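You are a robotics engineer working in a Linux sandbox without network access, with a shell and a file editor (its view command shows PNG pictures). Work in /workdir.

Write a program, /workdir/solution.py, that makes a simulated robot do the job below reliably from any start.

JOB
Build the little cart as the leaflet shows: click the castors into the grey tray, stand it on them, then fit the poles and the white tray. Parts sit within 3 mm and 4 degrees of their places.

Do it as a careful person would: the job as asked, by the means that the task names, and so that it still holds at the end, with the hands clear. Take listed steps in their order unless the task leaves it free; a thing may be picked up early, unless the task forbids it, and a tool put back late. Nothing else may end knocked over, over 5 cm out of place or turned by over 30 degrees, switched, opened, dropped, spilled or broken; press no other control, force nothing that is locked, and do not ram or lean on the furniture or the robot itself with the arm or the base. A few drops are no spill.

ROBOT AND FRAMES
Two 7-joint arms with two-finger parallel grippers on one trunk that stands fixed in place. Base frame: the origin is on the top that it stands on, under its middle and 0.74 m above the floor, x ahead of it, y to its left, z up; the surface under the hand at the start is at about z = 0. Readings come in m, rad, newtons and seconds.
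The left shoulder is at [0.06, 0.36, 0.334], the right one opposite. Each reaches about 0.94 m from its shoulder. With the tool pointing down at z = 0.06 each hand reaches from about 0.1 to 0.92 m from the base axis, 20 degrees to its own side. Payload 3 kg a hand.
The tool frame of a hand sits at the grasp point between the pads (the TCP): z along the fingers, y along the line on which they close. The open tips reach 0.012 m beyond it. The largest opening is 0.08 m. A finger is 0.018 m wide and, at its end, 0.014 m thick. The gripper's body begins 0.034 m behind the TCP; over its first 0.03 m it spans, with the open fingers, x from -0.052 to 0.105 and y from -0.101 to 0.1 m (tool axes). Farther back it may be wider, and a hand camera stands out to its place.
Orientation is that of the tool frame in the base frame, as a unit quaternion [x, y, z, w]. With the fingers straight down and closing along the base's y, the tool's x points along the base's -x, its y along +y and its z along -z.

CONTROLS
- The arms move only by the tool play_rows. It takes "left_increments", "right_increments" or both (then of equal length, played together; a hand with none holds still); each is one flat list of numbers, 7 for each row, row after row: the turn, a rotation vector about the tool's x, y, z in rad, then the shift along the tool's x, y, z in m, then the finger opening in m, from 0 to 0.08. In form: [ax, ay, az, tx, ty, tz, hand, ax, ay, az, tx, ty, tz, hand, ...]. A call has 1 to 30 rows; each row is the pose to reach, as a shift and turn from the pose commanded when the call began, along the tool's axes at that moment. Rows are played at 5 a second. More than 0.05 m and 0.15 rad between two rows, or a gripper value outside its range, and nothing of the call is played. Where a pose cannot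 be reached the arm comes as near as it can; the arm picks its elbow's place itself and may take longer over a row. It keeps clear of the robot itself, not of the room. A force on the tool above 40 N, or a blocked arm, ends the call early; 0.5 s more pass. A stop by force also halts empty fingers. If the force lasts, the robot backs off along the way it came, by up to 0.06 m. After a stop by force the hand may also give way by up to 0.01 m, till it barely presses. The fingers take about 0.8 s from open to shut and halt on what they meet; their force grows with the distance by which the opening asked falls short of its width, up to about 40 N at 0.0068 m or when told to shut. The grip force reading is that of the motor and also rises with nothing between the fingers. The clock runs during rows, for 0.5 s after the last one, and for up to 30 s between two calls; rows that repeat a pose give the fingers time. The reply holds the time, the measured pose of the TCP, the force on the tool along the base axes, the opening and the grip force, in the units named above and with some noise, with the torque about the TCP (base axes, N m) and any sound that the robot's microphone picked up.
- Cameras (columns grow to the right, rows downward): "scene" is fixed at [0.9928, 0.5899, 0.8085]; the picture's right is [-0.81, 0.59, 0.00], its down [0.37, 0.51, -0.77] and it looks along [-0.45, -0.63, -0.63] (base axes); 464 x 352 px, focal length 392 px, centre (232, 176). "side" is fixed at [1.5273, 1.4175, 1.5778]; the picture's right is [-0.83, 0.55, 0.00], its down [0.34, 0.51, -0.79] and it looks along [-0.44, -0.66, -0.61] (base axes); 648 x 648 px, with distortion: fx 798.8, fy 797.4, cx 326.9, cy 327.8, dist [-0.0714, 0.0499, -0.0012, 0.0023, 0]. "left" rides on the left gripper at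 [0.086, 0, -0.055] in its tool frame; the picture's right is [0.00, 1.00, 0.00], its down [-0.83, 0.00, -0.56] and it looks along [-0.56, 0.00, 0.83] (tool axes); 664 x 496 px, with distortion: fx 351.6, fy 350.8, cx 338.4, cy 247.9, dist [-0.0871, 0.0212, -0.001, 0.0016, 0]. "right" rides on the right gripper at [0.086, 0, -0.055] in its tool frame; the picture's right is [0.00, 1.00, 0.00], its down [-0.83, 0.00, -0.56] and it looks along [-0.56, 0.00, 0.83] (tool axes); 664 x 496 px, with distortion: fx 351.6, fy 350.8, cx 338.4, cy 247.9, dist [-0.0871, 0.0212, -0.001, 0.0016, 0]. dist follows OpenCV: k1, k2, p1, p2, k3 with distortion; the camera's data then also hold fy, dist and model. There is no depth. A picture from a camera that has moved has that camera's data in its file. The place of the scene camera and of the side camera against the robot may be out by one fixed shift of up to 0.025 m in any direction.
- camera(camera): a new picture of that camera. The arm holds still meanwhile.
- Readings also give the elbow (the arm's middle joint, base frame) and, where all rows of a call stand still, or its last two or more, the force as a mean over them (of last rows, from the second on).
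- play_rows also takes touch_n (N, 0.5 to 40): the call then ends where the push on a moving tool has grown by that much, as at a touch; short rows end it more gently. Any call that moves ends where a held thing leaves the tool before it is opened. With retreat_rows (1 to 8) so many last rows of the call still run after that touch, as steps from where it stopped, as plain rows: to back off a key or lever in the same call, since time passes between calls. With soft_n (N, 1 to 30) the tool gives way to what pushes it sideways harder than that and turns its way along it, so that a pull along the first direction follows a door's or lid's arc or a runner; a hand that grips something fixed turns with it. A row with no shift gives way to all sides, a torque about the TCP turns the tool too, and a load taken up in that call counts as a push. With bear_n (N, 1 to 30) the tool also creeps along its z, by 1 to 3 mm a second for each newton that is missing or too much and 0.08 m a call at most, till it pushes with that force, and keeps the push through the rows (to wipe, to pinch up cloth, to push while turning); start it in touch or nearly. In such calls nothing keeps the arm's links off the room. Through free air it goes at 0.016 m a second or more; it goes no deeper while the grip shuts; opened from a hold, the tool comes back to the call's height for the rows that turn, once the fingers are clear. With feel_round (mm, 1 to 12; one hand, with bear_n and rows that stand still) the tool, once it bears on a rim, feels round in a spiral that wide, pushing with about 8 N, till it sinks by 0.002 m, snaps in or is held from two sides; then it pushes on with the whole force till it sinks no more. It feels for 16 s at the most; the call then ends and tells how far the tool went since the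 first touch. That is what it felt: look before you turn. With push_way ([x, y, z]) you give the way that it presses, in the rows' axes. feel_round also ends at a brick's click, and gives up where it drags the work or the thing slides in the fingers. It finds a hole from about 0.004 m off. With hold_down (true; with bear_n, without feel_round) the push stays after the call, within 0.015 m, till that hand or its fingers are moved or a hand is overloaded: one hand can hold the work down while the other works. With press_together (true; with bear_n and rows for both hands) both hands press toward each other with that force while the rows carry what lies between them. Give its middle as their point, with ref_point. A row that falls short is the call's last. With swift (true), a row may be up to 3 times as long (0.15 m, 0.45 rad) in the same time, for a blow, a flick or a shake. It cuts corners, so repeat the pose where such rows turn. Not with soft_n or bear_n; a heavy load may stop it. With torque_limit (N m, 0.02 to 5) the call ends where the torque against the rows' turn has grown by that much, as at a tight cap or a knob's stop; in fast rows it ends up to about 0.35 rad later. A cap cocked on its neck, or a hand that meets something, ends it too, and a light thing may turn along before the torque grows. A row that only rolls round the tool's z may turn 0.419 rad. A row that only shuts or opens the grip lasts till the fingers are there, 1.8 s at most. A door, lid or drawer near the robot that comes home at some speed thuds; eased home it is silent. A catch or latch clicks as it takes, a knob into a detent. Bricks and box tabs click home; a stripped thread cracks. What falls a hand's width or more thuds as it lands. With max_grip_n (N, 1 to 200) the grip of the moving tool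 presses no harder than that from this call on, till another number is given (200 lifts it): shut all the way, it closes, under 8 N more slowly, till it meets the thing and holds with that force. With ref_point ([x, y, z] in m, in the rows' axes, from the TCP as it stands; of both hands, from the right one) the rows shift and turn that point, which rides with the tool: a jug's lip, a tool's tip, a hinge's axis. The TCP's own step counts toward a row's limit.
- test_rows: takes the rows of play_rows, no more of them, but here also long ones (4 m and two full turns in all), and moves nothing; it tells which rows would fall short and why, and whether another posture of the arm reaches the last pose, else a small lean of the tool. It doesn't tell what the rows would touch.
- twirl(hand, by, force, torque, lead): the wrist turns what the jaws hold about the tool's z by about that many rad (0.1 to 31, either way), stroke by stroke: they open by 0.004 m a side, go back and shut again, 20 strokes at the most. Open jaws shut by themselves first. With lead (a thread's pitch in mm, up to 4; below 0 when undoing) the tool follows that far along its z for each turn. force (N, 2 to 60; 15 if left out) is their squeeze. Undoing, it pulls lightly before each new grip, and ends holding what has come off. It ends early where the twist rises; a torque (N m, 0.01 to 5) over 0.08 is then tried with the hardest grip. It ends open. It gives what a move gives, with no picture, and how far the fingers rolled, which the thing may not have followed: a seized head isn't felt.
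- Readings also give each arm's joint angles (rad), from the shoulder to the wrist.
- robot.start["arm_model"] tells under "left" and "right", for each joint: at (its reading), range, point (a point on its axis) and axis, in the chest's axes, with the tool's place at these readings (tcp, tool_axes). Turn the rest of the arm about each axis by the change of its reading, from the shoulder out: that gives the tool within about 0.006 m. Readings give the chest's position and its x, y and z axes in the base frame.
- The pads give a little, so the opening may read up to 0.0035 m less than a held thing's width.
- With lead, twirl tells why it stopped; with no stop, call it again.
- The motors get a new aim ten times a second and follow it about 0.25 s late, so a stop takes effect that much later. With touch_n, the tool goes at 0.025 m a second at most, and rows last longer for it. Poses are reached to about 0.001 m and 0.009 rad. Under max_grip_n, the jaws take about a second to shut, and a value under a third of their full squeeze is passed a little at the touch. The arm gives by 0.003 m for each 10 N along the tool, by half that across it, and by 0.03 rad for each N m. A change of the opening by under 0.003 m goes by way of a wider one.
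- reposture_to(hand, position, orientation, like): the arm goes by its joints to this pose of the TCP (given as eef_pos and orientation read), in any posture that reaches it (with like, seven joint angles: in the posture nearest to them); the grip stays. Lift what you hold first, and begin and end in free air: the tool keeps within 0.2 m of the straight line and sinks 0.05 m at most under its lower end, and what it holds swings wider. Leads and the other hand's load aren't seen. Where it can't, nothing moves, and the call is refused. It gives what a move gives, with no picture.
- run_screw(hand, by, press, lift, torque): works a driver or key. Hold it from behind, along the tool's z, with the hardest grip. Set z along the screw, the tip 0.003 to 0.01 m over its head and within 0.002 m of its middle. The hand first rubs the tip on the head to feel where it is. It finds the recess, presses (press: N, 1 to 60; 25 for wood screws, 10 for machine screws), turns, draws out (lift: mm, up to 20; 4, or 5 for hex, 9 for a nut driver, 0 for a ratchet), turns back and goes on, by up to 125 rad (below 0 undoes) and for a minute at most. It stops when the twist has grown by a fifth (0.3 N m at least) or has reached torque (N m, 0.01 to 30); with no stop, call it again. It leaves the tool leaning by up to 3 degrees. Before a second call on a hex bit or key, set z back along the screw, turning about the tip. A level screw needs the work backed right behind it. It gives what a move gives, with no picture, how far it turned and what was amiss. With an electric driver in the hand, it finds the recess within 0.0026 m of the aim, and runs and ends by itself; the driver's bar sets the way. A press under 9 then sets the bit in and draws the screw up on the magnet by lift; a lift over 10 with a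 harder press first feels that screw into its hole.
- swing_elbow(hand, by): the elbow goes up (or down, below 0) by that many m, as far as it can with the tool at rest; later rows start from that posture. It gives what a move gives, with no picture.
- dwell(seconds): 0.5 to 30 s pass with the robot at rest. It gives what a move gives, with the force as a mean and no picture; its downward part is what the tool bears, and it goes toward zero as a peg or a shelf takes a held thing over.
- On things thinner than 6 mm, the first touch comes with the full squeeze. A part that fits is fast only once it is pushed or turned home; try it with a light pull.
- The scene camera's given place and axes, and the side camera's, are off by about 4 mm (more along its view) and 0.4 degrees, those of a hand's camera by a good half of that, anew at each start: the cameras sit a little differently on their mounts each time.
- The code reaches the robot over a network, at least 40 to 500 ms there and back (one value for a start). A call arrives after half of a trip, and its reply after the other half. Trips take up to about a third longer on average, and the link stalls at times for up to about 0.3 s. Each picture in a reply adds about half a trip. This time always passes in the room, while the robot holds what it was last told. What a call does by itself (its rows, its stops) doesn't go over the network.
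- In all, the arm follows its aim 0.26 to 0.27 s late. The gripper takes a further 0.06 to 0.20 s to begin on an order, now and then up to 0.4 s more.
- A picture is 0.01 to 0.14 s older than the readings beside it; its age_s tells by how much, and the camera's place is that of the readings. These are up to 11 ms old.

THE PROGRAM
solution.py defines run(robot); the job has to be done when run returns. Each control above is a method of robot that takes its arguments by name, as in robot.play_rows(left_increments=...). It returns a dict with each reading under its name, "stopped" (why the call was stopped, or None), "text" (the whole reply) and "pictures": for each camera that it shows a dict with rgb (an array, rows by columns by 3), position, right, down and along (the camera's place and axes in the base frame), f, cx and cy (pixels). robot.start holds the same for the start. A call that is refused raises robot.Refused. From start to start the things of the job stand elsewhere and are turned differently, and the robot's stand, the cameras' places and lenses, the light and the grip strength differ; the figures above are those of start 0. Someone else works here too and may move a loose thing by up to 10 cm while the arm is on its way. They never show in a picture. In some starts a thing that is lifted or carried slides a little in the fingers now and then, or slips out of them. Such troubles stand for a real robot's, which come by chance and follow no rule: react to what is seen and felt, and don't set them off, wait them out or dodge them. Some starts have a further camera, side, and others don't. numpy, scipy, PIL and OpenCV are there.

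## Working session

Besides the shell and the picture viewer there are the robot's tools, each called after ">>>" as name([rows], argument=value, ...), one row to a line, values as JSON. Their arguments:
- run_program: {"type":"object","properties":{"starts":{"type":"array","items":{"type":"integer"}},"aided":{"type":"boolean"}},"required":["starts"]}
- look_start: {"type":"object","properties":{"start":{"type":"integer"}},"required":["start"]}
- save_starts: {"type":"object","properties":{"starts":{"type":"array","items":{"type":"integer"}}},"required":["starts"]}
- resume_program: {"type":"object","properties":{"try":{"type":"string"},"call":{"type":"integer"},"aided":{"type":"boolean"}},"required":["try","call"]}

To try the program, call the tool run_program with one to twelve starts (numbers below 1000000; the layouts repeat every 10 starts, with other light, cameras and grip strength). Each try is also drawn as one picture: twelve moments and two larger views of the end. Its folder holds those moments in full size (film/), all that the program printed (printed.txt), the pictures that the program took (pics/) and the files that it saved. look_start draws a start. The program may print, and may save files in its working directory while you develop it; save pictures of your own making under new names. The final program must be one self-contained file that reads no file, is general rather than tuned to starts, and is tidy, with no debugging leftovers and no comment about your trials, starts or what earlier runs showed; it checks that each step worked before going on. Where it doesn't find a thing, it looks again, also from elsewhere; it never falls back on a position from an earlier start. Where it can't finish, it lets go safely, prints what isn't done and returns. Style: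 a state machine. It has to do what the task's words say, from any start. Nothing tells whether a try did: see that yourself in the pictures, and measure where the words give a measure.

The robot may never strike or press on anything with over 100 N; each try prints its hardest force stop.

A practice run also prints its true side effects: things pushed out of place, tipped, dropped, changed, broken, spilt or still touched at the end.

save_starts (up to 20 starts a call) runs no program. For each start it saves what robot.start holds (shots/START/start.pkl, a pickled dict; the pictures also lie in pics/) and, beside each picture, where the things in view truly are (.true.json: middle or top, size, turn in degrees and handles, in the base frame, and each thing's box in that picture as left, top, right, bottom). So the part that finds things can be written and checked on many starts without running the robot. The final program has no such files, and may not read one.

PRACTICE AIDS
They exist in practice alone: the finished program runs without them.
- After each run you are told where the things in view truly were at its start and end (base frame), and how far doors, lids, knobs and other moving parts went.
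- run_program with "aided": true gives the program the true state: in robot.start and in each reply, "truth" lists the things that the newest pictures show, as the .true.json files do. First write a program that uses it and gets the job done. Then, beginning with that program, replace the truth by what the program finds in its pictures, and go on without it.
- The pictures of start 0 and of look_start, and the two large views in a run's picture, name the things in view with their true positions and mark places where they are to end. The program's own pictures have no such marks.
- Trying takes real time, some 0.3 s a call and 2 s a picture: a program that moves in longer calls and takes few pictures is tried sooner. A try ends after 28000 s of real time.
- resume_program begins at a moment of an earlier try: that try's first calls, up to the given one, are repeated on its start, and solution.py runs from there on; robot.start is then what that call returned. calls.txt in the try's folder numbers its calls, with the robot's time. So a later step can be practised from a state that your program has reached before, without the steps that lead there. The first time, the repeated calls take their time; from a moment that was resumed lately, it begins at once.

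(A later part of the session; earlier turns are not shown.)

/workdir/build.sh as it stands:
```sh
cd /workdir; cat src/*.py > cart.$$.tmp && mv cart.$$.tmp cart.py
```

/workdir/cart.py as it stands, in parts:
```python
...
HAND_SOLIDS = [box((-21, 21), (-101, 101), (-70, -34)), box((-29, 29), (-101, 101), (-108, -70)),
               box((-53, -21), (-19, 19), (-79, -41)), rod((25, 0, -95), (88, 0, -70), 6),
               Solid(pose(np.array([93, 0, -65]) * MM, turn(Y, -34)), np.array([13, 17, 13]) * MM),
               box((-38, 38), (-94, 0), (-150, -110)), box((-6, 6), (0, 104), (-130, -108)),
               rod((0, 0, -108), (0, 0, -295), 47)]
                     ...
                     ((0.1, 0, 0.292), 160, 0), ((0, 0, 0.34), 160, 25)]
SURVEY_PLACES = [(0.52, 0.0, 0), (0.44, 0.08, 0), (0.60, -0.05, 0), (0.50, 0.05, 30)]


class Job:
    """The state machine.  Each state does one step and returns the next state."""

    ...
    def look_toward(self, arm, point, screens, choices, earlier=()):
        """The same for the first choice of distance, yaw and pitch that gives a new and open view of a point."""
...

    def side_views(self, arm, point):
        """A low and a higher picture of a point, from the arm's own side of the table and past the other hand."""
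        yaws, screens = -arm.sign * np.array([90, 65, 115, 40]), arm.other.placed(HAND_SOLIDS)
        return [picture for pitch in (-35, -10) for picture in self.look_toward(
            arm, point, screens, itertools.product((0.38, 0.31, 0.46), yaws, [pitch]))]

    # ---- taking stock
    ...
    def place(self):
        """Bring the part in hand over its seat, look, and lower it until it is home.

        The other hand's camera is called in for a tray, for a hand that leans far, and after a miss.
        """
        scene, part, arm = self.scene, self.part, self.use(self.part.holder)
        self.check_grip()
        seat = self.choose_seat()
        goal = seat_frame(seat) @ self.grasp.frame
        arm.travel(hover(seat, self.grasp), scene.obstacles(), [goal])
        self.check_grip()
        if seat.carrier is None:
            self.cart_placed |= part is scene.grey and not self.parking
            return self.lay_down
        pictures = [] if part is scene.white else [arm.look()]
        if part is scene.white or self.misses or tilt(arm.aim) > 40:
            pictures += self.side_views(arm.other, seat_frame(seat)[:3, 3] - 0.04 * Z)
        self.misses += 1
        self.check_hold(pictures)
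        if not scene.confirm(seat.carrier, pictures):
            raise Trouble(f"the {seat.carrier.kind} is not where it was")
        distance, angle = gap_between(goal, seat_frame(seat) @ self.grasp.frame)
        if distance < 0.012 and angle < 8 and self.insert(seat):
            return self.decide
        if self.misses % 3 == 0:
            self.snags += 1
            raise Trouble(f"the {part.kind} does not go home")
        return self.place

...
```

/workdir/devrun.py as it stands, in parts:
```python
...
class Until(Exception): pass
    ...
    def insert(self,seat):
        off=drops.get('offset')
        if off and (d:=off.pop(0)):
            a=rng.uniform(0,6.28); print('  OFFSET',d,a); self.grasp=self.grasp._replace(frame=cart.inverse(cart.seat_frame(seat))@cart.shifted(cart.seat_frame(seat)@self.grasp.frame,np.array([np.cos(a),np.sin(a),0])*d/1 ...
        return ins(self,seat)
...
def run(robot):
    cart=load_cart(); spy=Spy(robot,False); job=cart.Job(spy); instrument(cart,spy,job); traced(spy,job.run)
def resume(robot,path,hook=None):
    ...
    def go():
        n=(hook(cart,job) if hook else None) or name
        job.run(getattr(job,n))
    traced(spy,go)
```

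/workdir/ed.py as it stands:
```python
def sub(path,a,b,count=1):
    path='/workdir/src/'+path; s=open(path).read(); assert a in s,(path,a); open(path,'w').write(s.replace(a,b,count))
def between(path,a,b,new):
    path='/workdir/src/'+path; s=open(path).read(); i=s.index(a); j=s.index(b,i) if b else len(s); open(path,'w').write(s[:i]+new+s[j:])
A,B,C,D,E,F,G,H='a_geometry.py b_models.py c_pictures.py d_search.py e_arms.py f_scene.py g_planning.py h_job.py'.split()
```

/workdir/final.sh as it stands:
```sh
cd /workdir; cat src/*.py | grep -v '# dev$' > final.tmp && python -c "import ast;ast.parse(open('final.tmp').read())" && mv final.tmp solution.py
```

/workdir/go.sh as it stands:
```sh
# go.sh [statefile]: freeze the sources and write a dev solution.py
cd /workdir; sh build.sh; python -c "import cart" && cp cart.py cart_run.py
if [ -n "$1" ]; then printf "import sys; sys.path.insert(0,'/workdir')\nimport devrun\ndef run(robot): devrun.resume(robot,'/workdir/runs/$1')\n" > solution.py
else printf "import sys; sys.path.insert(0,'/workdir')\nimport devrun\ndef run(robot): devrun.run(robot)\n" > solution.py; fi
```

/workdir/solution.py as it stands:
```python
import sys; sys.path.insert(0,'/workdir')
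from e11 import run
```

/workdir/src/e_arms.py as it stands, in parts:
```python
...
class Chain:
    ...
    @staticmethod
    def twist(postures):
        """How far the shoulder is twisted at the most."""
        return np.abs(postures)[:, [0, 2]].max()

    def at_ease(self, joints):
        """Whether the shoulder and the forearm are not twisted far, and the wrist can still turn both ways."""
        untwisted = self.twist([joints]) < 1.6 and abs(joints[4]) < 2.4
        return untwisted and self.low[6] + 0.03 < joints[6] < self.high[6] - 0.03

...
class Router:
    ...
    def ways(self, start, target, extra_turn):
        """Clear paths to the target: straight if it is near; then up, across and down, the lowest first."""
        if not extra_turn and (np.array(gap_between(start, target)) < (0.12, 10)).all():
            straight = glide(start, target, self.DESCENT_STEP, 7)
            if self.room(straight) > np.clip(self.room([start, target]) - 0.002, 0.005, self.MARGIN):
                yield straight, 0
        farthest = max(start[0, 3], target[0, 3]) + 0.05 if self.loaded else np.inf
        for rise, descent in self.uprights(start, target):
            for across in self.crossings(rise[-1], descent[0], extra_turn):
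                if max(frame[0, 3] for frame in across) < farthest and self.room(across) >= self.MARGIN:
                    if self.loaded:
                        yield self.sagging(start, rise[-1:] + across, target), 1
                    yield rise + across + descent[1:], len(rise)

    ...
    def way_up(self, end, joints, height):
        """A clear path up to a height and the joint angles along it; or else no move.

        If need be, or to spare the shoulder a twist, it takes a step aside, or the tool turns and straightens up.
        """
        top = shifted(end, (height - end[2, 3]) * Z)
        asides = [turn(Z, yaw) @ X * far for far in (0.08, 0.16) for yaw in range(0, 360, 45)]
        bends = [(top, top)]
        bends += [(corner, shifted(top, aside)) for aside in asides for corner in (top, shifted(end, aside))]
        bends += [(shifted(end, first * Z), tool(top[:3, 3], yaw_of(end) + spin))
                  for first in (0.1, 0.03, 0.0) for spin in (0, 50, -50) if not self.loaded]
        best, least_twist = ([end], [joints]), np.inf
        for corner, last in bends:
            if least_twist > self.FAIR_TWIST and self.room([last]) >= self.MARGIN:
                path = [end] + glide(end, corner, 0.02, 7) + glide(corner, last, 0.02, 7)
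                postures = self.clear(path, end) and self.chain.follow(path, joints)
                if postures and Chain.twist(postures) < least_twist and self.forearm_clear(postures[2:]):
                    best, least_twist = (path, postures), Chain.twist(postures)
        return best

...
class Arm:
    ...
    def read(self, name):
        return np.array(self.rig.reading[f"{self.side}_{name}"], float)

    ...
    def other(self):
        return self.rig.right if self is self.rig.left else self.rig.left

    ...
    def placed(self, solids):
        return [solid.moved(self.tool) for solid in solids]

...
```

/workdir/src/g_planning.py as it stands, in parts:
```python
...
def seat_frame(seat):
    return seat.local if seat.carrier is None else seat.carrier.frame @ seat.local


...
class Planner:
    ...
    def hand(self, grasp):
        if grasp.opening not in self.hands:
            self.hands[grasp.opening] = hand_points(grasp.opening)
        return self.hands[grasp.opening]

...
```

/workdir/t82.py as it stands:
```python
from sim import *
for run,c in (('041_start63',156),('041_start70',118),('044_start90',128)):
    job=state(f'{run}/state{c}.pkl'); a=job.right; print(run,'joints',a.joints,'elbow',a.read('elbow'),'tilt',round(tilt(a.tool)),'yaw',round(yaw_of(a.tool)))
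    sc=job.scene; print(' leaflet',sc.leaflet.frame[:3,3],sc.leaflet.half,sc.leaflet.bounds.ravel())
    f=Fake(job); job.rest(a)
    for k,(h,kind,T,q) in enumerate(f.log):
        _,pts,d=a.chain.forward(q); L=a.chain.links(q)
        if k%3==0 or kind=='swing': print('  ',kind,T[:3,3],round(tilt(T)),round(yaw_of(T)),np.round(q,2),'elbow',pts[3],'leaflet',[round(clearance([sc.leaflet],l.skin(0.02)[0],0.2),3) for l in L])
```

```bash
cd /workdir; sed -i 's/self\.loaded/self.load/' src/e_arms.py; grep -n "def twist" src/*.py; sed -i 's/def twist(postures)/def wring(postures)/; s/Chain\.twist(/Chain.wring(/g; s/self\.twist(\[joints\])/self.wring([joints])/' src/e_arms.py; sed -i 's/wring(/shoulder_twist(/g' src/e_arms.py; sh build.sh; time python t82.py 2>&1 | cut -c1-130
```

```text
src/a_geometry.py:57:def twist(values):
src/e_arms.py:67:    def twist(postures):
041_start63 joints [ 1.489  0.73  -0.86   2.157 -0.6   -0.024  1.51 ] elbow [ 0.145  -0.1146  0.532 ] tilt 39 yaw 0
 leaflet [ 0.1125 -0.0701  0.0964] [0.1    0.2241 0.15  ] [-0.0438 -0.2969 -0.0813  0.2687  0.1567  0.2741]
   row [0.5753 0.0182 0.113 ] 39 0 [ 1.44  0.73 -0.86  2.16 -0.61 -0.05  1.49] elbow [ 0.1539 -0.1197  0.5342] leaflet [np.float64
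   row [ 0.6178 -0.0242  0.113 ] 39 0 [ 1.28  0.73 -0.81  2.12 -0.64 -0.1   1.42] elbow [ 0.1893 -0.1342  0.5313] leaflet [np.floa
   row [ 0.6602 -0.0666  0.113 ] 39 0 [ 1.1   0.73 -0.74  2.07 -0.68 -0.14  1.35] elbow [ 0.2264 -0.1565  0.5278] leaflet [np.floa
   row [ 0.6743 -0.0808  0.1511] 39 0 [ 1.01  0.62 -0.68  2.07 -0.72 -0.07  1.28] elbow [ 0.2298 -0.189   0.5544] leaflet [np.floa
   row [ 0.6743 -0.0808  0.2083] 39 0 [ 0.95  0.45 -0.6   2.09 -0.72  0.06  1.19] elbow [ 0.2138 -0.2251  0.5885] leaflet [np.floa
   row [ 0.6743 -0.0808  0.2656] 39 0 [ 0.9   0.32 -0.53  2.09 -0.67  0.18  1.07] elbow [ 0.1953 -0.2558  0.6123] leaflet [np.floa
   row [ 0.6743 -0.0808  0.3228] 39 0 [ 0.88  0.21 -0.48  2.07 -0.6   0.31  0.96] elbow [ 0.1766 -0.279   0.6281] leaflet [np.floa
   row [ 0.6743 -0.0808  0.38  ] 39 0 [ 0.87  0.13 -0.45  2.02 -0.53  0.43  0.87] elbow [ 0.1604 -0.2961  0.6381] leaflet [np.floa
   swing [ 0.6549 -0.286   0.3798] 26 11 [ 0.46 -0.06 -0.3   2.14 -0.36  0.68  0.19] elbow [ 0.1246 -0.3554  0.6541] leaflet [np.f
   swing [ 0.5667 -0.4322  0.3808] 13 27 [ 0.05 -0.24 -0.15  2.27 -0.18  0.93 -0.48] elbow [ 0.0631 -0.3723  0.6603] leaflet [np.f
   swing [ 0.45 -0.51  0.38] 0 45 [-0.37 -0.43 -0.    2.39 -0.    1.18 -1.15] elbow [ 0.0069 -0.3397  0.6556] leaflet [np.float64(
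   swing [ 0.45 -0.51  0.38] 0 45 [-0.37 -0.43 -0.    2.39 -0.    1.18 -1.15] elbow [ 0.0069 -0.3397  0.6556] leaflet [np.float64(
041_start70 joints [ 1.543  0.684 -0.817  2.08  -1.482  0.342 -0.653] elbow [ 0.1263 -0.119   0.5401] tilt 55 yaw 173
 leaflet [ 0.1293 -0.0627  0.0964] [0.1    0.2263 0.15  ] [-0.0308 -0.2942 -0.0813  0.2895  0.1688  0.2741]
   row [0.5537 0.026  0.1171] 55 173 [ 1.52  0.7  -0.84  2.07 -1.53  0.31 -0.62] elbow [ 0.1335 -0.1184  0.5413] leaflet [np.float
   row [ 0.5961 -0.0164  0.1171] 55 173 [ 1.44  0.75 -0.89  2.03 -1.69  0.21 -0.51] elbow [ 0.1573 -0.1179  0.5307] leaflet [np.fl
   row [ 0.6386 -0.0588  0.1171] 55 173 [ 1.31  0.79 -0.89  1.94 -1.89  0.14 -0.36] elbow [ 0.1885 -0.1237  0.5196] leaflet [np.fl
   row [ 0.6527 -0.073   0.1546] 55 173 [ 1.32  0.74 -0.96  1.94 -1.88  0.08 -0.43] elbow [ 0.1869 -0.1355  0.5347] leaflet [np.fl
   row [ 0.6527 -0.073   0.211 ] 55 173 [ 1.43  0.67 -1.11  2.02 -1.63  0.03 -0.73] elbow [ 0.1649 -0.1478  0.5593] leaflet [np.fl
   row [ 0.6527 -0.073   0.2673] 55 173 [ 1.47  0.48 -1.12  2.09 -1.4   0.12 -1.09] elbow [ 0.1522 -0.1896  0.5971] leaflet [np.fl
   row [ 0.6527 -0.073   0.3237] 55 173 [ 1.5   0.3  -1.11  2.11 -1.28  0.25 -1.34] elbow [ 0.1433 -0.2373  0.6252] leaflet [np.fl
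   row [ 0.6527 -0.073   0.38  ] 55 173 [ 1.54  0.14 -1.11  2.09 -1.2   0.38 -1.51] elbow [ 0.1365 -0.2808  0.6416] leaflet [np.fl
   swing [ 0.6572 -0.3011  0.3579] 37 122 [ 0.9  -0.05 -0.74  2.19 -0.8   0.65 -1.39] elbow [ 0.132  -0.3584  0.6527] leaflet [np.
   swing [ 0.5654 -0.4525  0.3649] 17 80 [ 0.27 -0.24 -0.37  2.29 -0.4   0.92 -1.27] elbow [ 0.0677 -0.3886  0.6594] leaflet [np.f
   swing [ 0.45 -0.51  0.38] 0 45 [-0.37 -0.43  0.    2.39 -0.    1.18 -1.15] elbow [ 0.0069 -0.3394  0.6557] leaflet [np.float64(
   swing [ 0.45 -0.51  0.38] 0 45 [-0.37 -0.43  0.    2.39 -0.    1.18 -1.15] elbow [ 0.0069 -0.3394  0.6557] leaflet [np.float64(
044_start90 joints [ 1.592  0.721 -0.894  2.164 -0.607  0.106  1.656] elbow [ 0.1173 -0.1107  0.5355] tilt 40 yaw -7
 leaflet [ 0.1276 -0.066   0.0964] [0.1   0.226 0.15 ] [-0.0247 -0.292  -0.0813  0.28    0.16    0.2741]
   row [0.5539 0.0276 0.1152] 40 -7 [ 1.55  0.72 -0.9   2.17 -0.62  0.07  1.64] elbow [ 0.1286 -0.1134  0.5368] leaflet [np.float6
   row [ 0.5963 -0.0148  0.1152] 40 -7 [ 1.42  0.74 -0.89  2.15 -0.64 -0.    1.57] elbow [ 0.1607 -0.1214  0.5329] leaflet [np.flo
   row [ 0.6387 -0.0572  0.1152] 40 -7 [ 1.26  0.75 -0.85  2.11 -0.66 -0.06  1.5 ] elbow [ 0.1962 -0.1358  0.5284] leaflet [np.flo
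   row [ 0.6529 -0.0714  0.1531] 40 -7 [ 1.2   0.64 -0.82  2.11 -0.69 -0.    1.43] elbow [ 0.2003 -0.1646  0.5549] leaflet [np.flo
   row [ 0.6529 -0.0714  0.2098] 40 -7 [ 1.2   0.47 -0.81  2.13 -0.71  0.12  1.35] elbow [ 0.186  -0.2003  0.5895] leaflet [np.flo
   row [ 0.6529 -0.0714  0.2665] 40 -7 [ 1.2   0.33 -0.79  2.12 -0.7   0.25  1.26] elbow [ 0.1709 -0.2348  0.6146] leaflet [np.flo
   row [ 0.6529 -0.0714  0.3233] 40 -7 [ 1.22  0.21 -0.78  2.09 -0.68  0.38  1.18] elbow [ 0.1568 -0.2654  0.6312] leaflet [np.flo
   row [ 0.6529 -0.0714  0.38  ] 40 -7 [ 1.23  0.11 -0.77  2.04 -0.65  0.51  1.1 ] elbow [ 0.1453 -0.2902  0.6415] leaflet [np.flo
   swing [ 0.6431 -0.2806  0.3681] 25 6 [ 0.7  -0.07 -0.51  2.16 -0.43  0.73  0.35] elbow [ 0.1242 -0.3588  0.6543] leaflet [np.fl
   swing [ 0.5608 -0.4292  0.3738] 11 24 [ 0.17 -0.25 -0.26  2.27 -0.22  0.96 -0.4 ] elbow [ 0.0627 -0.3808  0.66  ] leaflet [np.f
   swing [ 0.45 -0.51  0.38] 0 45 [-0.37 -0.43  0.    2.39  0.    1.18 -1.15] elbow [ 0.007  -0.3397  0.6557] leaflet [np.float64(
   swing [ 0.45 -0.51  0.38] 0 45 [-0.37 -0.43  0.    2.39  0.    1.18 -1.15] elbow [ 0.007  -0.3397  0.6557] leaflet [np.float64(
real	0m1.381s
user	0m1.397s
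sys	0m0.103s
```

```bash
cd /workdir; cat t80.py; time python t80.py 044_start90 2>&1 | cut -c1-200; sed -n 215,330p runs/044_start90/trace.txt | grep -v "hardest press[^']*'\]$" | cut -c1-260; grep -n "snap\|thud\|stopped" runs/044_start90/trace.txt | sed -n 20,60p | cut -c1-250
```

```text
from sim import *
# replay make_room: where the tray goes and whether the part can then be taken
for spec in sys.argv[1:]:
    run,*calls=spec.split(':')
    tr=open(f'runs/{run}/trace.txt').read()
    for c in calls or re.findall(r'== make_room call (\d+)',tr)[:1]:
        job=state(f'{run}/state{c}.pkl'); job.__dict__.setdefault('laid',[]); f=Fake(job); part=job.hemmed_in[0]; t=time.time()
        arm=job.use(job.arms_for(part.centre)[0]); found=clearings(job.scene,arm,part)
        print(run,c,part.kind,part.centre,'time',round(time.time()-t,1))
        for tray,seats in found[:1]:
            old=tray.frame; job.parking=seats
            belly_up=tray.frame[2,2]<0
            for a in ((job.left,job.right) if belly_up else job.arms_for(tray.centre)):
                plan=job.planner(job.use(a),tray).choose(tray.frame)
                if plan: break
            job.parking=[]; job.use(arm)
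            if not plan: print('  no plan for',tray.kind); continue
            print('  ',tray.kind,old[:3,3],'->',plan.seat.local[:3,3],'turn',round(gap_between(old,plan.seat.local)[1]),'cost',round(plan.seat.cost,1),len(seats))
            tray.put(plan.seat.local,None); show(job,arm,part); tray.put(old,None)
044_start90 276 pole [ 0.4962 -0.2783  0.0087] time 0.9
   grey tray [ 0.4803 -0.0677  0.0891] -> [ 0.44   -0.03    0.0891] turn 90 cost 2.2 30
right pole [ 0.4962 -0.2783  0.0087] [-0.9672 -0.2538  0.0033] time 0.1 0.4 [24, 96, 98] 72
   tilts 30 60 yaws 15 120 (0.03, 0.016, 2.0) seat grey tray [ 0.317  -0.108   0.1551] [-0. -0. -1.]
    fit pole pic89 [0.86] moved 1.9 0.7 -> [ 492.56 -279.35    7.56] yaw -34.67 z [-0.9683 -0.2499  0.0022]
    fit pole pic89 [0.74] moved 1.2 0.3 -> [ 493.58 -278.98    7.95] yaw -124.02 z [-0.9682 -0.2501 -0.0028]
== place call 326 pic 90 t 704 real 807 cpu 82
    hold 1 0.74 [-1.1 -0.2 -2.3] 1.6 [ 0.4  0.1 -0.9]
    hold 5 0.79 [1.3 0.3 2.4] 1.8 [ 0.2  0.7 -1. ]
    fit grey tray pic92 [0.65, 0.65] moved 1.4 0.2 -> [481.17 -36.07  87.22] yaw -172.65 z [ 0.0005 -0.0002  1.    ]
  miss [ 0.8  0.3 29.2]
  high 23.8 False [ 1.  -0.2  0.9]
  felt [-0.6 -0.3 22.7] False
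== place call 338 pic 93 t 747 real 864 cpu 83
    hold 1 0.81 [1.7 0.  0.8] 0.9 [-0.   0.4 -1.1]
    fit grey tray pic95 [0.63, 0.63] moved 0.8 0.1 -> [481.1  -36.86  87.15] yaw -172.55 z [ 0.0008 -0.0001  1.    ]
  miss [-0.3  0.8 28.8]
  high 23.9 False [-0.4  0.1  0.6]
  felt [-1.1  3.1 23.2] False
== place call 350 pic 96 t 782 real 905 cpu 84
    hold 1 0.78 [ 1.6 -0.2  1.2] 1.4 [-0.2  0.2 -1. ]
    hold 5 0.78 [ 1.6 -0.2  1.2] 1.4 [-0.2  0.2 -1. ]
    fit grey tray pic98 [0.67, 0.67] moved 0.5 0.2 -> [481.22 -37.1   87.58] yaw -172.40 z [ 0.0011 -0.0003  1.    ]
  miss [ 0.8  0.4 28.9]
  high 23.5 False [ 0.2 -0.4  1.6]
  felt [-0.8  2.6 22.4] False
place: the pole does not go home
== recover call 362 pic 99 t 818 real 952 cpu 85
== set_down call 363 pic 99 t 819 real 953 cpu 85
  miss [ 0.1 -0.2 34.4]
  high 27.4 False [0.1 0.3 1.2]
  felt [ 0.4  2.8 26.5] False
  miss [ 1.1 -0.2 34.2]
  high 26.6 False [0.3 0.3 0.9]
  felt [-2.   0.9 25.6] False
  miss [-0.6 -0.5 34.4]
  high 25.8 False [-0.4  0.4  1. ]
  felt [-0.6  2.2 24.8] False
  miss [ 0.6  0.3 34.4]
  high 25.0 False [ 0.2  0.4 -0.1]
  felt [-2.8  0.9 24. ] False
== lay_down call 389 pic 99 t 929 real 1042 cpu 85
  laid [ 0.4582 -0.2484  0.0457] [ 0.8242  0.1251 -0.5524]
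== survey call 392 pic 99 t 934 real 1046 cpu 85
== take_stock call 402 pic 103 t 955 real 1059 cpu 86
    fit board pic102 [0.83] moved 0.9 0.0 -> [ 511.06 -401.89    0.14] yaw 0.28 z [-0.0001  0.0016  1.    ]
    fit grey tray pic102 [0.79] moved 1.4 0.4 -> [481.39 -36.93  88.98] yaw -172.04 z [0.0005 0.0002 1.    ]
    fit white tray pic102 [0.94] moved 0.3 0.0 -> [487.22 260.55  40.25] yaw -65.54 z [-0.0013  0.0008  1.    ]
    things boa@-[ 511. -402.    0.] cas@gr cas@gr cas@gr gre@-[481. -37.  89.] whi@-[487. 261.  40.] cas@gr pol@gr pol@gr pol@gr str@-[ 450. -249.   21.]
== seek_pole call 402 pic 103 t 955 real 1059 cpu 86
396:  [457] play_ l 1068.5 {'touch_n': 5.0} stopped in row 14 (left hand): the force on the tool changed by as muc [0.4959, -0.1295, 0.2603] F [0.1, -0.5, -1.6] [-0.21, 0.07, -0.05] g 0.0038 ['hardest press of base, trunk or arm so far: 39 N']
real	0m5.930s
user	0m5.893s
sys	0m0.169s
```

```bash
cd /workdir; cat t71.py; grep -n "^  \[3[2-6][0-9]\]" runs/044_start90/trace.txt | cut -c1-330 | sed "s/'hardest press of base, trunk or arm so far: 39 N'//" | sed -n 1,42p
```

```text
from t7 import *
run,call=sys.argv[1],int(sys.argv[2]); ks=[int(a) for a in sys.argv[3:]]
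job,pics=pictures(run,call); part=job.part; side=part.holder.side
hand=pics[ks[0]].tool; T=hand@part.local; P=[pics[k] for k in ks]
g=job.scene.grey
print(job.grasp, seat_frame(job.seat), T)
ims=[]
for p in P:
    c=p.project(T[:3,3]+float(os.environ.get("DZ",-0.02))*Z); r=float(os.environ.get("R",0.075))*350/np.linalg.norm(p.eye-T[:3,3]); sc=300/r
    M=np.array([[sc,0,300-sc*c[0]],[0,sc,300-sc*c[1]]]); im=cv2.warpAffine(p.rgb[...,::-1].astype(np.uint8),M,(600,600),flags=cv2.INTER_CUBIC)
    for m,F,col in ((part.model,T,(0,255,0)),(g.model,g.frame,(0,0,255))):
        e=m.seen_from(apply(inverse(F),p.eye)); 
        for q in p.project(apply(F,e[:,:3])): cv2.circle(im,tuple(int(round(v)) for v in M@np.r_[q,1]),1,col,-1)
    ims.append(im)
cv2.imwrite('v/a.png',np.hstack(ims))
216:  [320] repos r 696.8   [0.5671, -0.2598, 0.0983] F [-0.6, 0.4, 0.4] [-0.02, 0.03, -0.04] g 0.0294 []
217:  [321] repos r 697.7   [0.5671, -0.2602, 0.0591] F [0.2, -0.8, 0.4] [0.0, 0.0, 0.02] g 0.0294 []
220:  [323] play_ r 698.7   [0.5669, -0.2603, 0.0616] F [0.1, -0.2, 0.0] [0.03, 0.0, 0.01] g 0.0294 []
221:  [324] play_ r 701.1 {'touch_n': 4}  [0.5667, -0.2595, 0.0166] F [-0.3, -0.3, -0.9] [-0.02, -0.03, 0.02] g 0.0294 []
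222:  [325] play_ r 702.5   [0.5673, -0.2593, 0.0166] F [0.3, 0.1, -0.9] [0.0, -0.01, -0.05] g 0.0145 []
223:  [326] play_ r 704.3   [0.5668, -0.2592, 0.0619] F [0.1, 0.5, 0.0] [0.03, -0.03, 0.01] g 0.0145 []
225:  [327] play_ r 711.2   [0.456, -0.1908, 0.248] F [0.4, 0.4, -1.0] [-0.06, -0.02, -0.02] g 0.0145 []
226:  [328] play_ r 716.2   [0.3727, -0.139, 0.278] F [0.6, -1.4, -0.8] [0.04, -0.02, -0.03] g 0.0145 []
227:  [330] play_ l 720.9   [0.3702, 0.1005, 0.3042] F [0.3, 0.0, 0.5] [0.02, 0.02, 0.0] g 0.0396 []
228:  [332] play_ l 723.6   [0.3691, -0.0002, 0.3838] F [0.0, 0.2, -0.2] [-0.01, 0.0, 0.05] g 0.0396 []
232:  [334] play_ r 725.5   [0.371, -0.1388, 0.2773] F [-0.1, 0.4, -1.0] [-0.01, -0.02, 0.01] g 0.0145 []
233:  [335] play_ r 726.9 {'touch_n': 3}  [0.3719, -0.1387, 0.2575] F [-0.7, 0.4, -0.7] [0.0, -0.01, 0.02] g 0.0145 []
235:  [336] play_ r 728.6 {'touch_n': 6.0} stopped in row 6 (right hand): the force on the tool changed by as muc [0.3722, -0.1391, 0.2521] F [1.0, -0.2, 0.9] [0.04, 0.02, 0.0] g 0.0145 []
237:  [337] play_ r 745.8 {'bear_n': 6.0, 'feel_round': 3, 'push_way': [-0.8503926558948465, 0.008191631381488063, 0.5260848106298254]}  [0.3705, -0.1393, 0.251] F [0.0, -1.2, 6.2] [-0.09, -0.1, -0.02] g 0.0144 ['the right tool went since the first touch: [-0.0019, -0.0002, -0.0009]', 'hardest press of base, trunk or arm so far:
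239:  [338] play_ r 747.2   [0.3698, -0.1392, 0.276] F [0.4, 0.3, -0.4] [-0.02, -0.01, 0.0] g 0.0144 []
241:  [339] play_ l 751.2   [0.4515, 0.4308, 0.3808] F [0.0, -0.7, -0.4] [-0.02, -0.01, -0.02] g 0.0396 []
242:  [340] play_ r 752.1   [0.3702, -0.1382, 0.2761] F [0.4, -0.2, -0.4] [0.03, -0.01, -0.03] g 0.0144 []
243:  [342] play_ l 757.0   [0.3695, 0.1026, 0.3024] F [-0.7, -0.1, -0.5] [-0.03, -0.02, -0.02] g 0.0396 []
244:  [344] play_ l 759.7   [0.3697, -0.0002, 0.3815] F [0.2, 0.6, 0.1] [-0.01, 0.01, 0.03] g 0.0396 []
247:  [346] play_ r 761.1   [0.3705, -0.1395, 0.2759] F [0.0, -0.8, 0.3] [0.01, -0.02, -0.04] g 0.0144 []
248:  [347] play_ r 762.5 {'touch_n': 3}  [0.3708, -0.1394, 0.2563] F [-0.6, -0.2, -0.8] [0.01, 0.01, -0.01] g 0.0144 []
250:  [348] play_ r 764.1 {'touch_n': 6.0} stopped in row 5 (right hand): the force on the tool changed by as muc [0.3708, -0.1398, 0.2514] F [-0.4, 0.1, 0.6] [0.0, -0.05, -0.02] g 0.0144 []
252:  [349] play_ r 781.1 {'bear_n': 6.0, 'feel_round': 3, 'push_way': [-0.8424423277822031, 0.004931079664719885, 0.5387639639157796]}  [0.37, -0.1371, 0.2507] F [-1.8, -0.5, 4.5] [-0.16, 0.15, 0.04] g 0.0144 ['the right tool went since the first touch: [-0.0009, 0.0027, -0.0007]', 'hardest press of base, trunk or arm so far: 3
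254:  [350] play_ r 782.5   [0.371, -0.1407, 0.2748] F [0.0, 0.0, -0.6] [0.03, -0.01, 0.0] g 0.0144 []
256:  [351] play_ l 786.5   [0.4499, 0.4305, 0.379] F [0.3, 0.1, 0.2] [0.01, 0.01, -0.04] g 0.0396 []
257:  [352] play_ r 787.4   [0.371, -0.1405, 0.2756] F [-0.2, -0.4, -0.6] [0.01, 0.01, 0.01] g 0.0144 []
258:  [354] play_ l 792.3   [0.3701, 0.1003, 0.3031] F [-0.7, -0.1, 0.1] [0.0, -0.03, -0.04] g 0.0396 []
259:  [356] play_ l 795.0   [0.3694, 0.0003, 0.3814] F [-0.9, 0.2, -0.5] [0.03, 0.01, 0.01] g 0.0396 []
263:  [358] play_ r 796.9   [0.372, -0.1409, 0.2755] F [-0.8, 0.3, -0.6] [-0.01, 0.01, -0.01] g 0.0144 []
264:  [359] play_ r 798.3 {'touch_n': 3}  [0.3722, -0.1406, 0.2564] F [-0.9, 0.5, -0.6] [0.0, -0.01, 0.01] g 0.0144 []
266:  [360] play_ r 799.8 {'touch_n': 6.0} stopped in row 5 (right hand): the force on the tool changed by as muc [0.3716, -0.1412, 0.251] F [0.2, -0.4, 1.6] [0.03, 0.02, -0.02] g 0.0144 []
268:  [361] play_ r 816.8 {'bear_n': 6.0, 'feel_round': 3, 'push_way': [-0.8292462969423289, 0.0029209757891024896, 0.5588756989777552]}  [0.3706, -0.1384, 0.2499] F [-1.1, -0.4, 5.4] [-0.02, 0.14, 0.0] g 0.0144 ['the right tool went since the first touch: [-0.0007, 0.0024, -0.0009]', 'hardest press of base, trunk or arm so far:
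270:  [362] play_ r 818.1   [0.372, -0.1417, 0.2752] F [0.3, -0.2, -0.2] [0.02, 0.0, 0.01] g 0.0144 []
273:  [363] play_ r 819.3   [0.372, -0.1415, 0.275] F [-0.7, 0.4, 0.1] [0.02, -0.05, 0.0] g 0.0144 []
275:  [364] play_ l 823.4   [0.4495, 0.4321, 0.3783] F [-0.5, 0.3, 0.0] [0.04, -0.01, -0.01] g 0.0396 []
276:  [365] play_ r 827.6   [0.4752, -0.3625, 0.227] F [0.3, 0.9, -0.5] [-0.03, 0.01, 0.03] g 0.0144 []
277:  [366] play_ r 828.4   [0.4751, -0.3623, 0.2271] F [-0.3, 0.0, -0.4] [0.01, -0.02, -0.03] g 0.0144 []
278:  [367] play_ r 829.8 {'touch_n': 3}  [0.4753, -0.3626, 0.2076] F [0.1, -0.1, -0.2] [-0.02, 0.01, -0.01] g 0.0144 []
280:  [368] play_ r 831.6 {'touch_n': 6.0} stopped in row 7 (right hand): the force on the tool changed by as muc [0.4754, -0.3627, 0.2006] F [0.1, 0.3, 1.2] [0.0, -0.01, 0.01] g 0.0144 []
282:  [369] play_ r 848.8 {'bear_n': 6.0, 'feel_round': 3, 'push_way': [-0.828856598016938, 0.003490928173643246, 0.5594502241882422]}  [0.4756, -0.3596, 0.1997] F [-0.9, -1.3, 7.3] [-0.22, 0.23, 0.03] g 0.0144 ['the right tool went since the first touch: [0.0008, 0.0028, -0.0008]', 'hardest press of base, trunk or arm so far: 3
```

```bash
cd /workdir; R=0.13 DZ=-0.02 python t71.py 044_start90 350 96 97 98
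```

```text
Grasp(frame=array([[-0.5389, -0.006 , -0.8423,  0.0099],
       [-0.0003, -1.    ,  0.0073, -0.0001],
       [-0.8423,  0.0042,  0.5389, -0.0746],
       [ 0.    ,  0.    ,  0.    ,  1.    ]]), opening=0.03, width=0.0145, cost=2.0, rough=False) [[ 0.1297 -0.9916 -0.0008  0.3693]
 [-0.9916 -0.1297  0.0001 -0.1302]
 [-0.0002  0.0007 -1.      0.1532]
 [ 0.      0.      0.      1.    ]] [[ 0.1256 -0.9921 -0.0011  0.3694]
 [-0.9921 -0.1256  0.0007 -0.1302]
 [-0.0008  0.001  -1.      0.2013]
 [ 0.      0.      0.      1.    ]]
```

View /workdir/v/a.png

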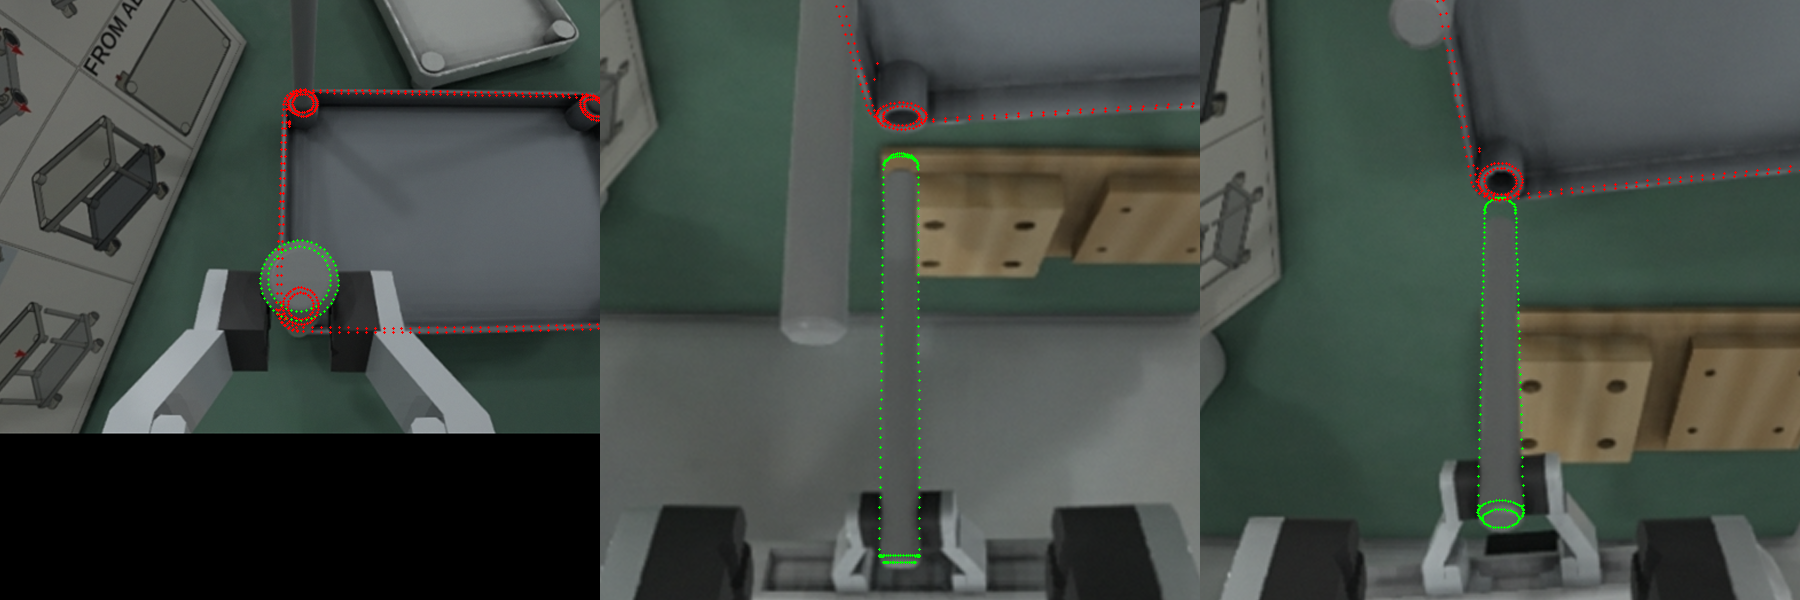

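```bash
cd /workdir; cat > /tmp/e.py <<'E'
import sys; sys.path.insert(0,'/workdir')
from ed import *
sub(H,'''    def side_views(self, arm, point):
        """A low and a higher picture of a point, from the arm's own side of the table and past the other hand."""
        yaws, screens = -arm.sign * np.array([90, 65, 115, 40]), arm.other.placed(HAND_SOLIDS)
        return [picture for pitch in (-35, -10) for picture in self.look_toward(
            arm, point, screens, itertools.product((0.38, 0.31, 0.46), yaws, [pitch]))]
''','''    def side_views(self, arm, point, views=LOW_AND_HIGH):
        """Two pictures of a point, from the arm's own side of the table and past the other hand."""
        screens = arm.other.placed(HAND_SOLIDS)
        return [picture for yaws, pitches in views for picture in self.look_toward(
            arm, point, screens, itertools.product((0.38, 0.31, 0.46), -arm.sign * np.array(yaws), pitches))]
''')
sub(H,'''SURVEY_PLACES = [(0.52, 0.0, 0), (0.44, 0.08, 0), (0.60, -0.05, 0), (0.50, 0.05, 30)]
''','''SURVEY_PLACES = [(0.52, 0.0, 0), (0.44, 0.08, 0), (0.60, -0.05, 0), (0.50, 0.05, 30)]
# Pairs of views from the side, each with its choice of yaws and pitches.  It takes two bearings to see a pole lean.
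LOW_AND_HIGH = [((90, 65, 115, 40), (-35,)), ((90, 65, 115, 40), (-10,))]
TWO_BEARINGS = [((60, 75, 90), (-30, -15)), ((135, 120, 105), (-30, -15))]
''')
sub(H,'''            pictures += self.side_views(arm.other, seat_frame(seat)[:3, 3] - 0.04 * Z)
''','''            views = TWO_BEARINGS if part.kind == "pole" else LOW_AND_HIGH
            pictures += self.side_views(arm.other, seat_frame(seat)[:3, 3] - 0.04 * Z, views)
''')
s=open('/workdir/devrun.py').read()
s=s.replace("        job.run(getattr(job,n))","        def first():\n            del job.survey; return getattr(job,n)\n        job.survey=first; job.run()")
open('/workdir/devrun.py','w').write(s)
E
python /tmp/e.py; cat drops setbacks; sh go.sh 044_start90/state326.pkl; cat solution.py
```

```text
{}
8
import sys; sys.path.insert(0,'/workdir')
import devrun
def run(robot): devrun.resume(robot,'/workdir/runs/044_start90/state326.pkl')
```

>>> resume_program(try="044_start90", call=326)

```text
start 90: the program ran to its end; ended at 797 s after 37 calls; force stops 0; side effects: none; picture: runs/046_start90/film.png
truly, at the start (base frame, m): grey cart tray middle [0.459, -0.073, 0.021], turned 84.0 degrees; cart pole middle [0.465, -0.443, 0.099], turned 0.0 degrees; cart pole middle [0.465, -0.363, 0.099], turned 0.0 degrees; cart pole middle [0.395, -0.443, 0.099], turned 0.0 degrees; cart pole middle [0.395, -0.363, 0.099], turned 0.0 degrees; white cart tray middle [0.488, 0.26, 0.021], turned 114.0 degrees; castor middle [0.615, -0.443, 0.043], turned 90.0 degrees; castor middle [0.615, -0.363, 0.043], turned 90.0 degrees; castor middle [0.566, -0.53, 0.021], turned -118.0 degrees; castor middle [0.535, -0.363, 0.043], turned 90.0 degrees; cart parts board middle [0.51, -0.403, 0.02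], turned 90.0 degrees
truly, at the end (base frame, m): grey cart tray middle [0.482, -0.037, 0.068], turned -173.0 degrees; cart pole middle [0.35, 0.024, 0.155], turned -90.0 degrees; cart pole middle [0.369, -0.13, 0.155], turned 121.0 degrees; cart pole middle [0.613, -0.099, 0.155], turned -81.0 degrees; cart pole middle [0.594, 0.056, 0.155], turned -84.0 degrees; white cart tray middle [0.482, -0.037, 0.245], turned 7.0 degrees; castor middle [0.612, -0.089, 0.029], turned -172.0 degrees; castor middle [0.592, 0.066, 0.029], turned -173.0 degrees; castor middle [0.368, -0.12, 0.029], turned -172.0 degrees; castor middle [0.348, 0.034, 0.029], turned -173.0 degrees; cart parts board middle [0.51, -0.403, 0.02], turned 90.0 degrees
  [1] dwell r 705.8 {'seconds': 0.5}  [0.5664, -0.2597, 0.0615] F [0.2, -0.1, -0.4] [0.01, -0.04, 0.01] g 0.0145 ['hardest press of base, trunk or arm so far: 39 N']
The cart is built. | t 797.4 calls 363
```

```bash
cd /workdir; grep -v "^  \[" runs/046_start90/trace.txt | cut -c1-200 | head -30; grep "^  \[" runs/046_start90/trace.txt | head -8 | cut -c1-120
```

```text
== place call 327 pic 0 t 706 real 0 cpu 1
    hold 1 0.83 [-0.5  0.6 -1. ] 0.8 [ 0.8 -0.5 -1.1]
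    fit grey tray pic2 [0.67, 0.67] moved 1.5 0.1 -> [481.85 -37.11  87.58] yaw -172.53 z [-0.0008 -0.0002  1.    ]
  miss [ 0.8 -0.4 29.1]
  high -0.0 False [ 0.1 -0.4  1.2]
== fetch_white_tray call 339 pic 3 t 736 real 35 cpu 2
plan left white tray [0.4875 0.2605 0.04  ] tilts 0 0 (0.036, 0.0035, 0.0, False) [ 0.4817 -0.0371  0.2646]
    fit white tray pic3 [0.9] moved 0.5 0.0 -> [487.86 260.86  40.15] yaw -65.55 z [-0.0008  0.0003  1.    ]
    fit white tray pic3 [0.9] moved 0.0 0.0 -> [487.86 260.88  40.17] yaw -65.55 z [-0.0007  0.0002  1.    ]
    fit white tray pic4 [0.78] moved 0.2 0.0 -> [487.75 260.95  40.04] yaw -65.55 z [-0.0008  0.0001  1.    ]
    fit white tray pic4 [0.86] moved 0.2 0.0 -> [487.84 260.79  40.1 ] yaw -65.56 z [-0.0009 -0.0002  1.    ]
== place call 349 pic 5 t 760 real 51 cpu 2
    hold 1 0.68 [-1.3  0.1  0.8] 1.0 [0. 0. 0.]
    hold 5 0.68 [-1.3  0.1  0.8] 1.0 [0. 0. 0.]
    hold 75 0.68 [-1.3  0.1  0.8] 1.0 [0. 0. 0.]
    fit grey tray pic5 [0.82] moved 1.5 0.0 -> [482.   -35.66  87.75] yaw -172.49 z [-0.0008 -0.0002  1.    ]
  miss [ 0.2 -0.3 24.3]
  high 0.1 False [ 0.7 -0.1 -1.5]
== inspect call 357 pic 6 t 781 real 75 cpu 7
    fit grey tray pic7 [0.83] moved 1.4 0.1 -> [481.72 -36.5   88.83] yaw -172.38 z [-0.001   0.0001  1.    ]
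    fit white tray pic7 [0.83] moved 1.2 0.2 -> [481.53 -37.41 266.66] yaw -172.53 z [-0.0019 -0.0009  1.    ]
  gaps [1.0236 0.7788 0.6344 0.8792] [0.0001 0.0009 0.1778]
== finish call 362 pic 8 t 792 real 83 cpu 7
The cart is built.
  [328] play_ r 712.6   [0.4556, -0.1904, 0.2478] F [-0.4, 0.6, -0.9] [-0.03, 0.01, -0.03] g 0.0145 ['hardest press of b
  [329] play_ r 717.6   [0.3726, -0.1393, 0.2775] F [-0.4, -0.2, -0.1] [0.01, -0.02, -0.03] g 0.0145 ['hardest press of 
  [331] play_ l 722.6   [0.2632, 0.0546, 0.3239] F [0.3, -0.2, -0.1] [-0.01, -0.01, -0.01] g 0.0394 ['hardest press of b
  [333] play_ l 726.3   [0.5204, 0.0209, 0.3231] F [1.1, -0.1, 0.5] [0.02, 0.04, 0.0] g 0.0394 ['hardest press of base, 
  [335] play_ r 727.7   [0.3713, -0.1396, 0.2774] F [0.3, -0.2, 0.0] [-0.01, -0.04, 0.02] g 0.0145 ['hardest press of ba
  [336] play_ r 729.3 {'touch_n': 3}  [0.3724, -0.14, 0.2568] F [0.4, 0.2, -0.1] [-0.01, -0.01, -0.02] g 0.0145 ['hardes
  [337] play_ r 733.6 {'touch_n': 6.0} stopped in row 17 (right hand): the force on the tool changed by as mu [0.3728, -
  [338] play_ r 735.0   [0.3717, -0.1392, 0.2277] F [-0.3, 0.7, 0.1] [-0.01, 0.02, 0.04] g 0.0306 ['hardest press of bas
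```

```bash
cd /workdir; sh build.sh; sh final.sh; python lint.py; cp solution.py /tmp/sol_v3.py; sh go.sh; cat solution.py; df -h /workdir | tail -1
```

```text
unused arg edges_toward eye
long 0 lines 2697
import sys; sys.path.insert(0,'/workdir')
import devrun
def run(robot): devrun.run(robot)
/dev/vda        252G   11G   71G  13% /
```

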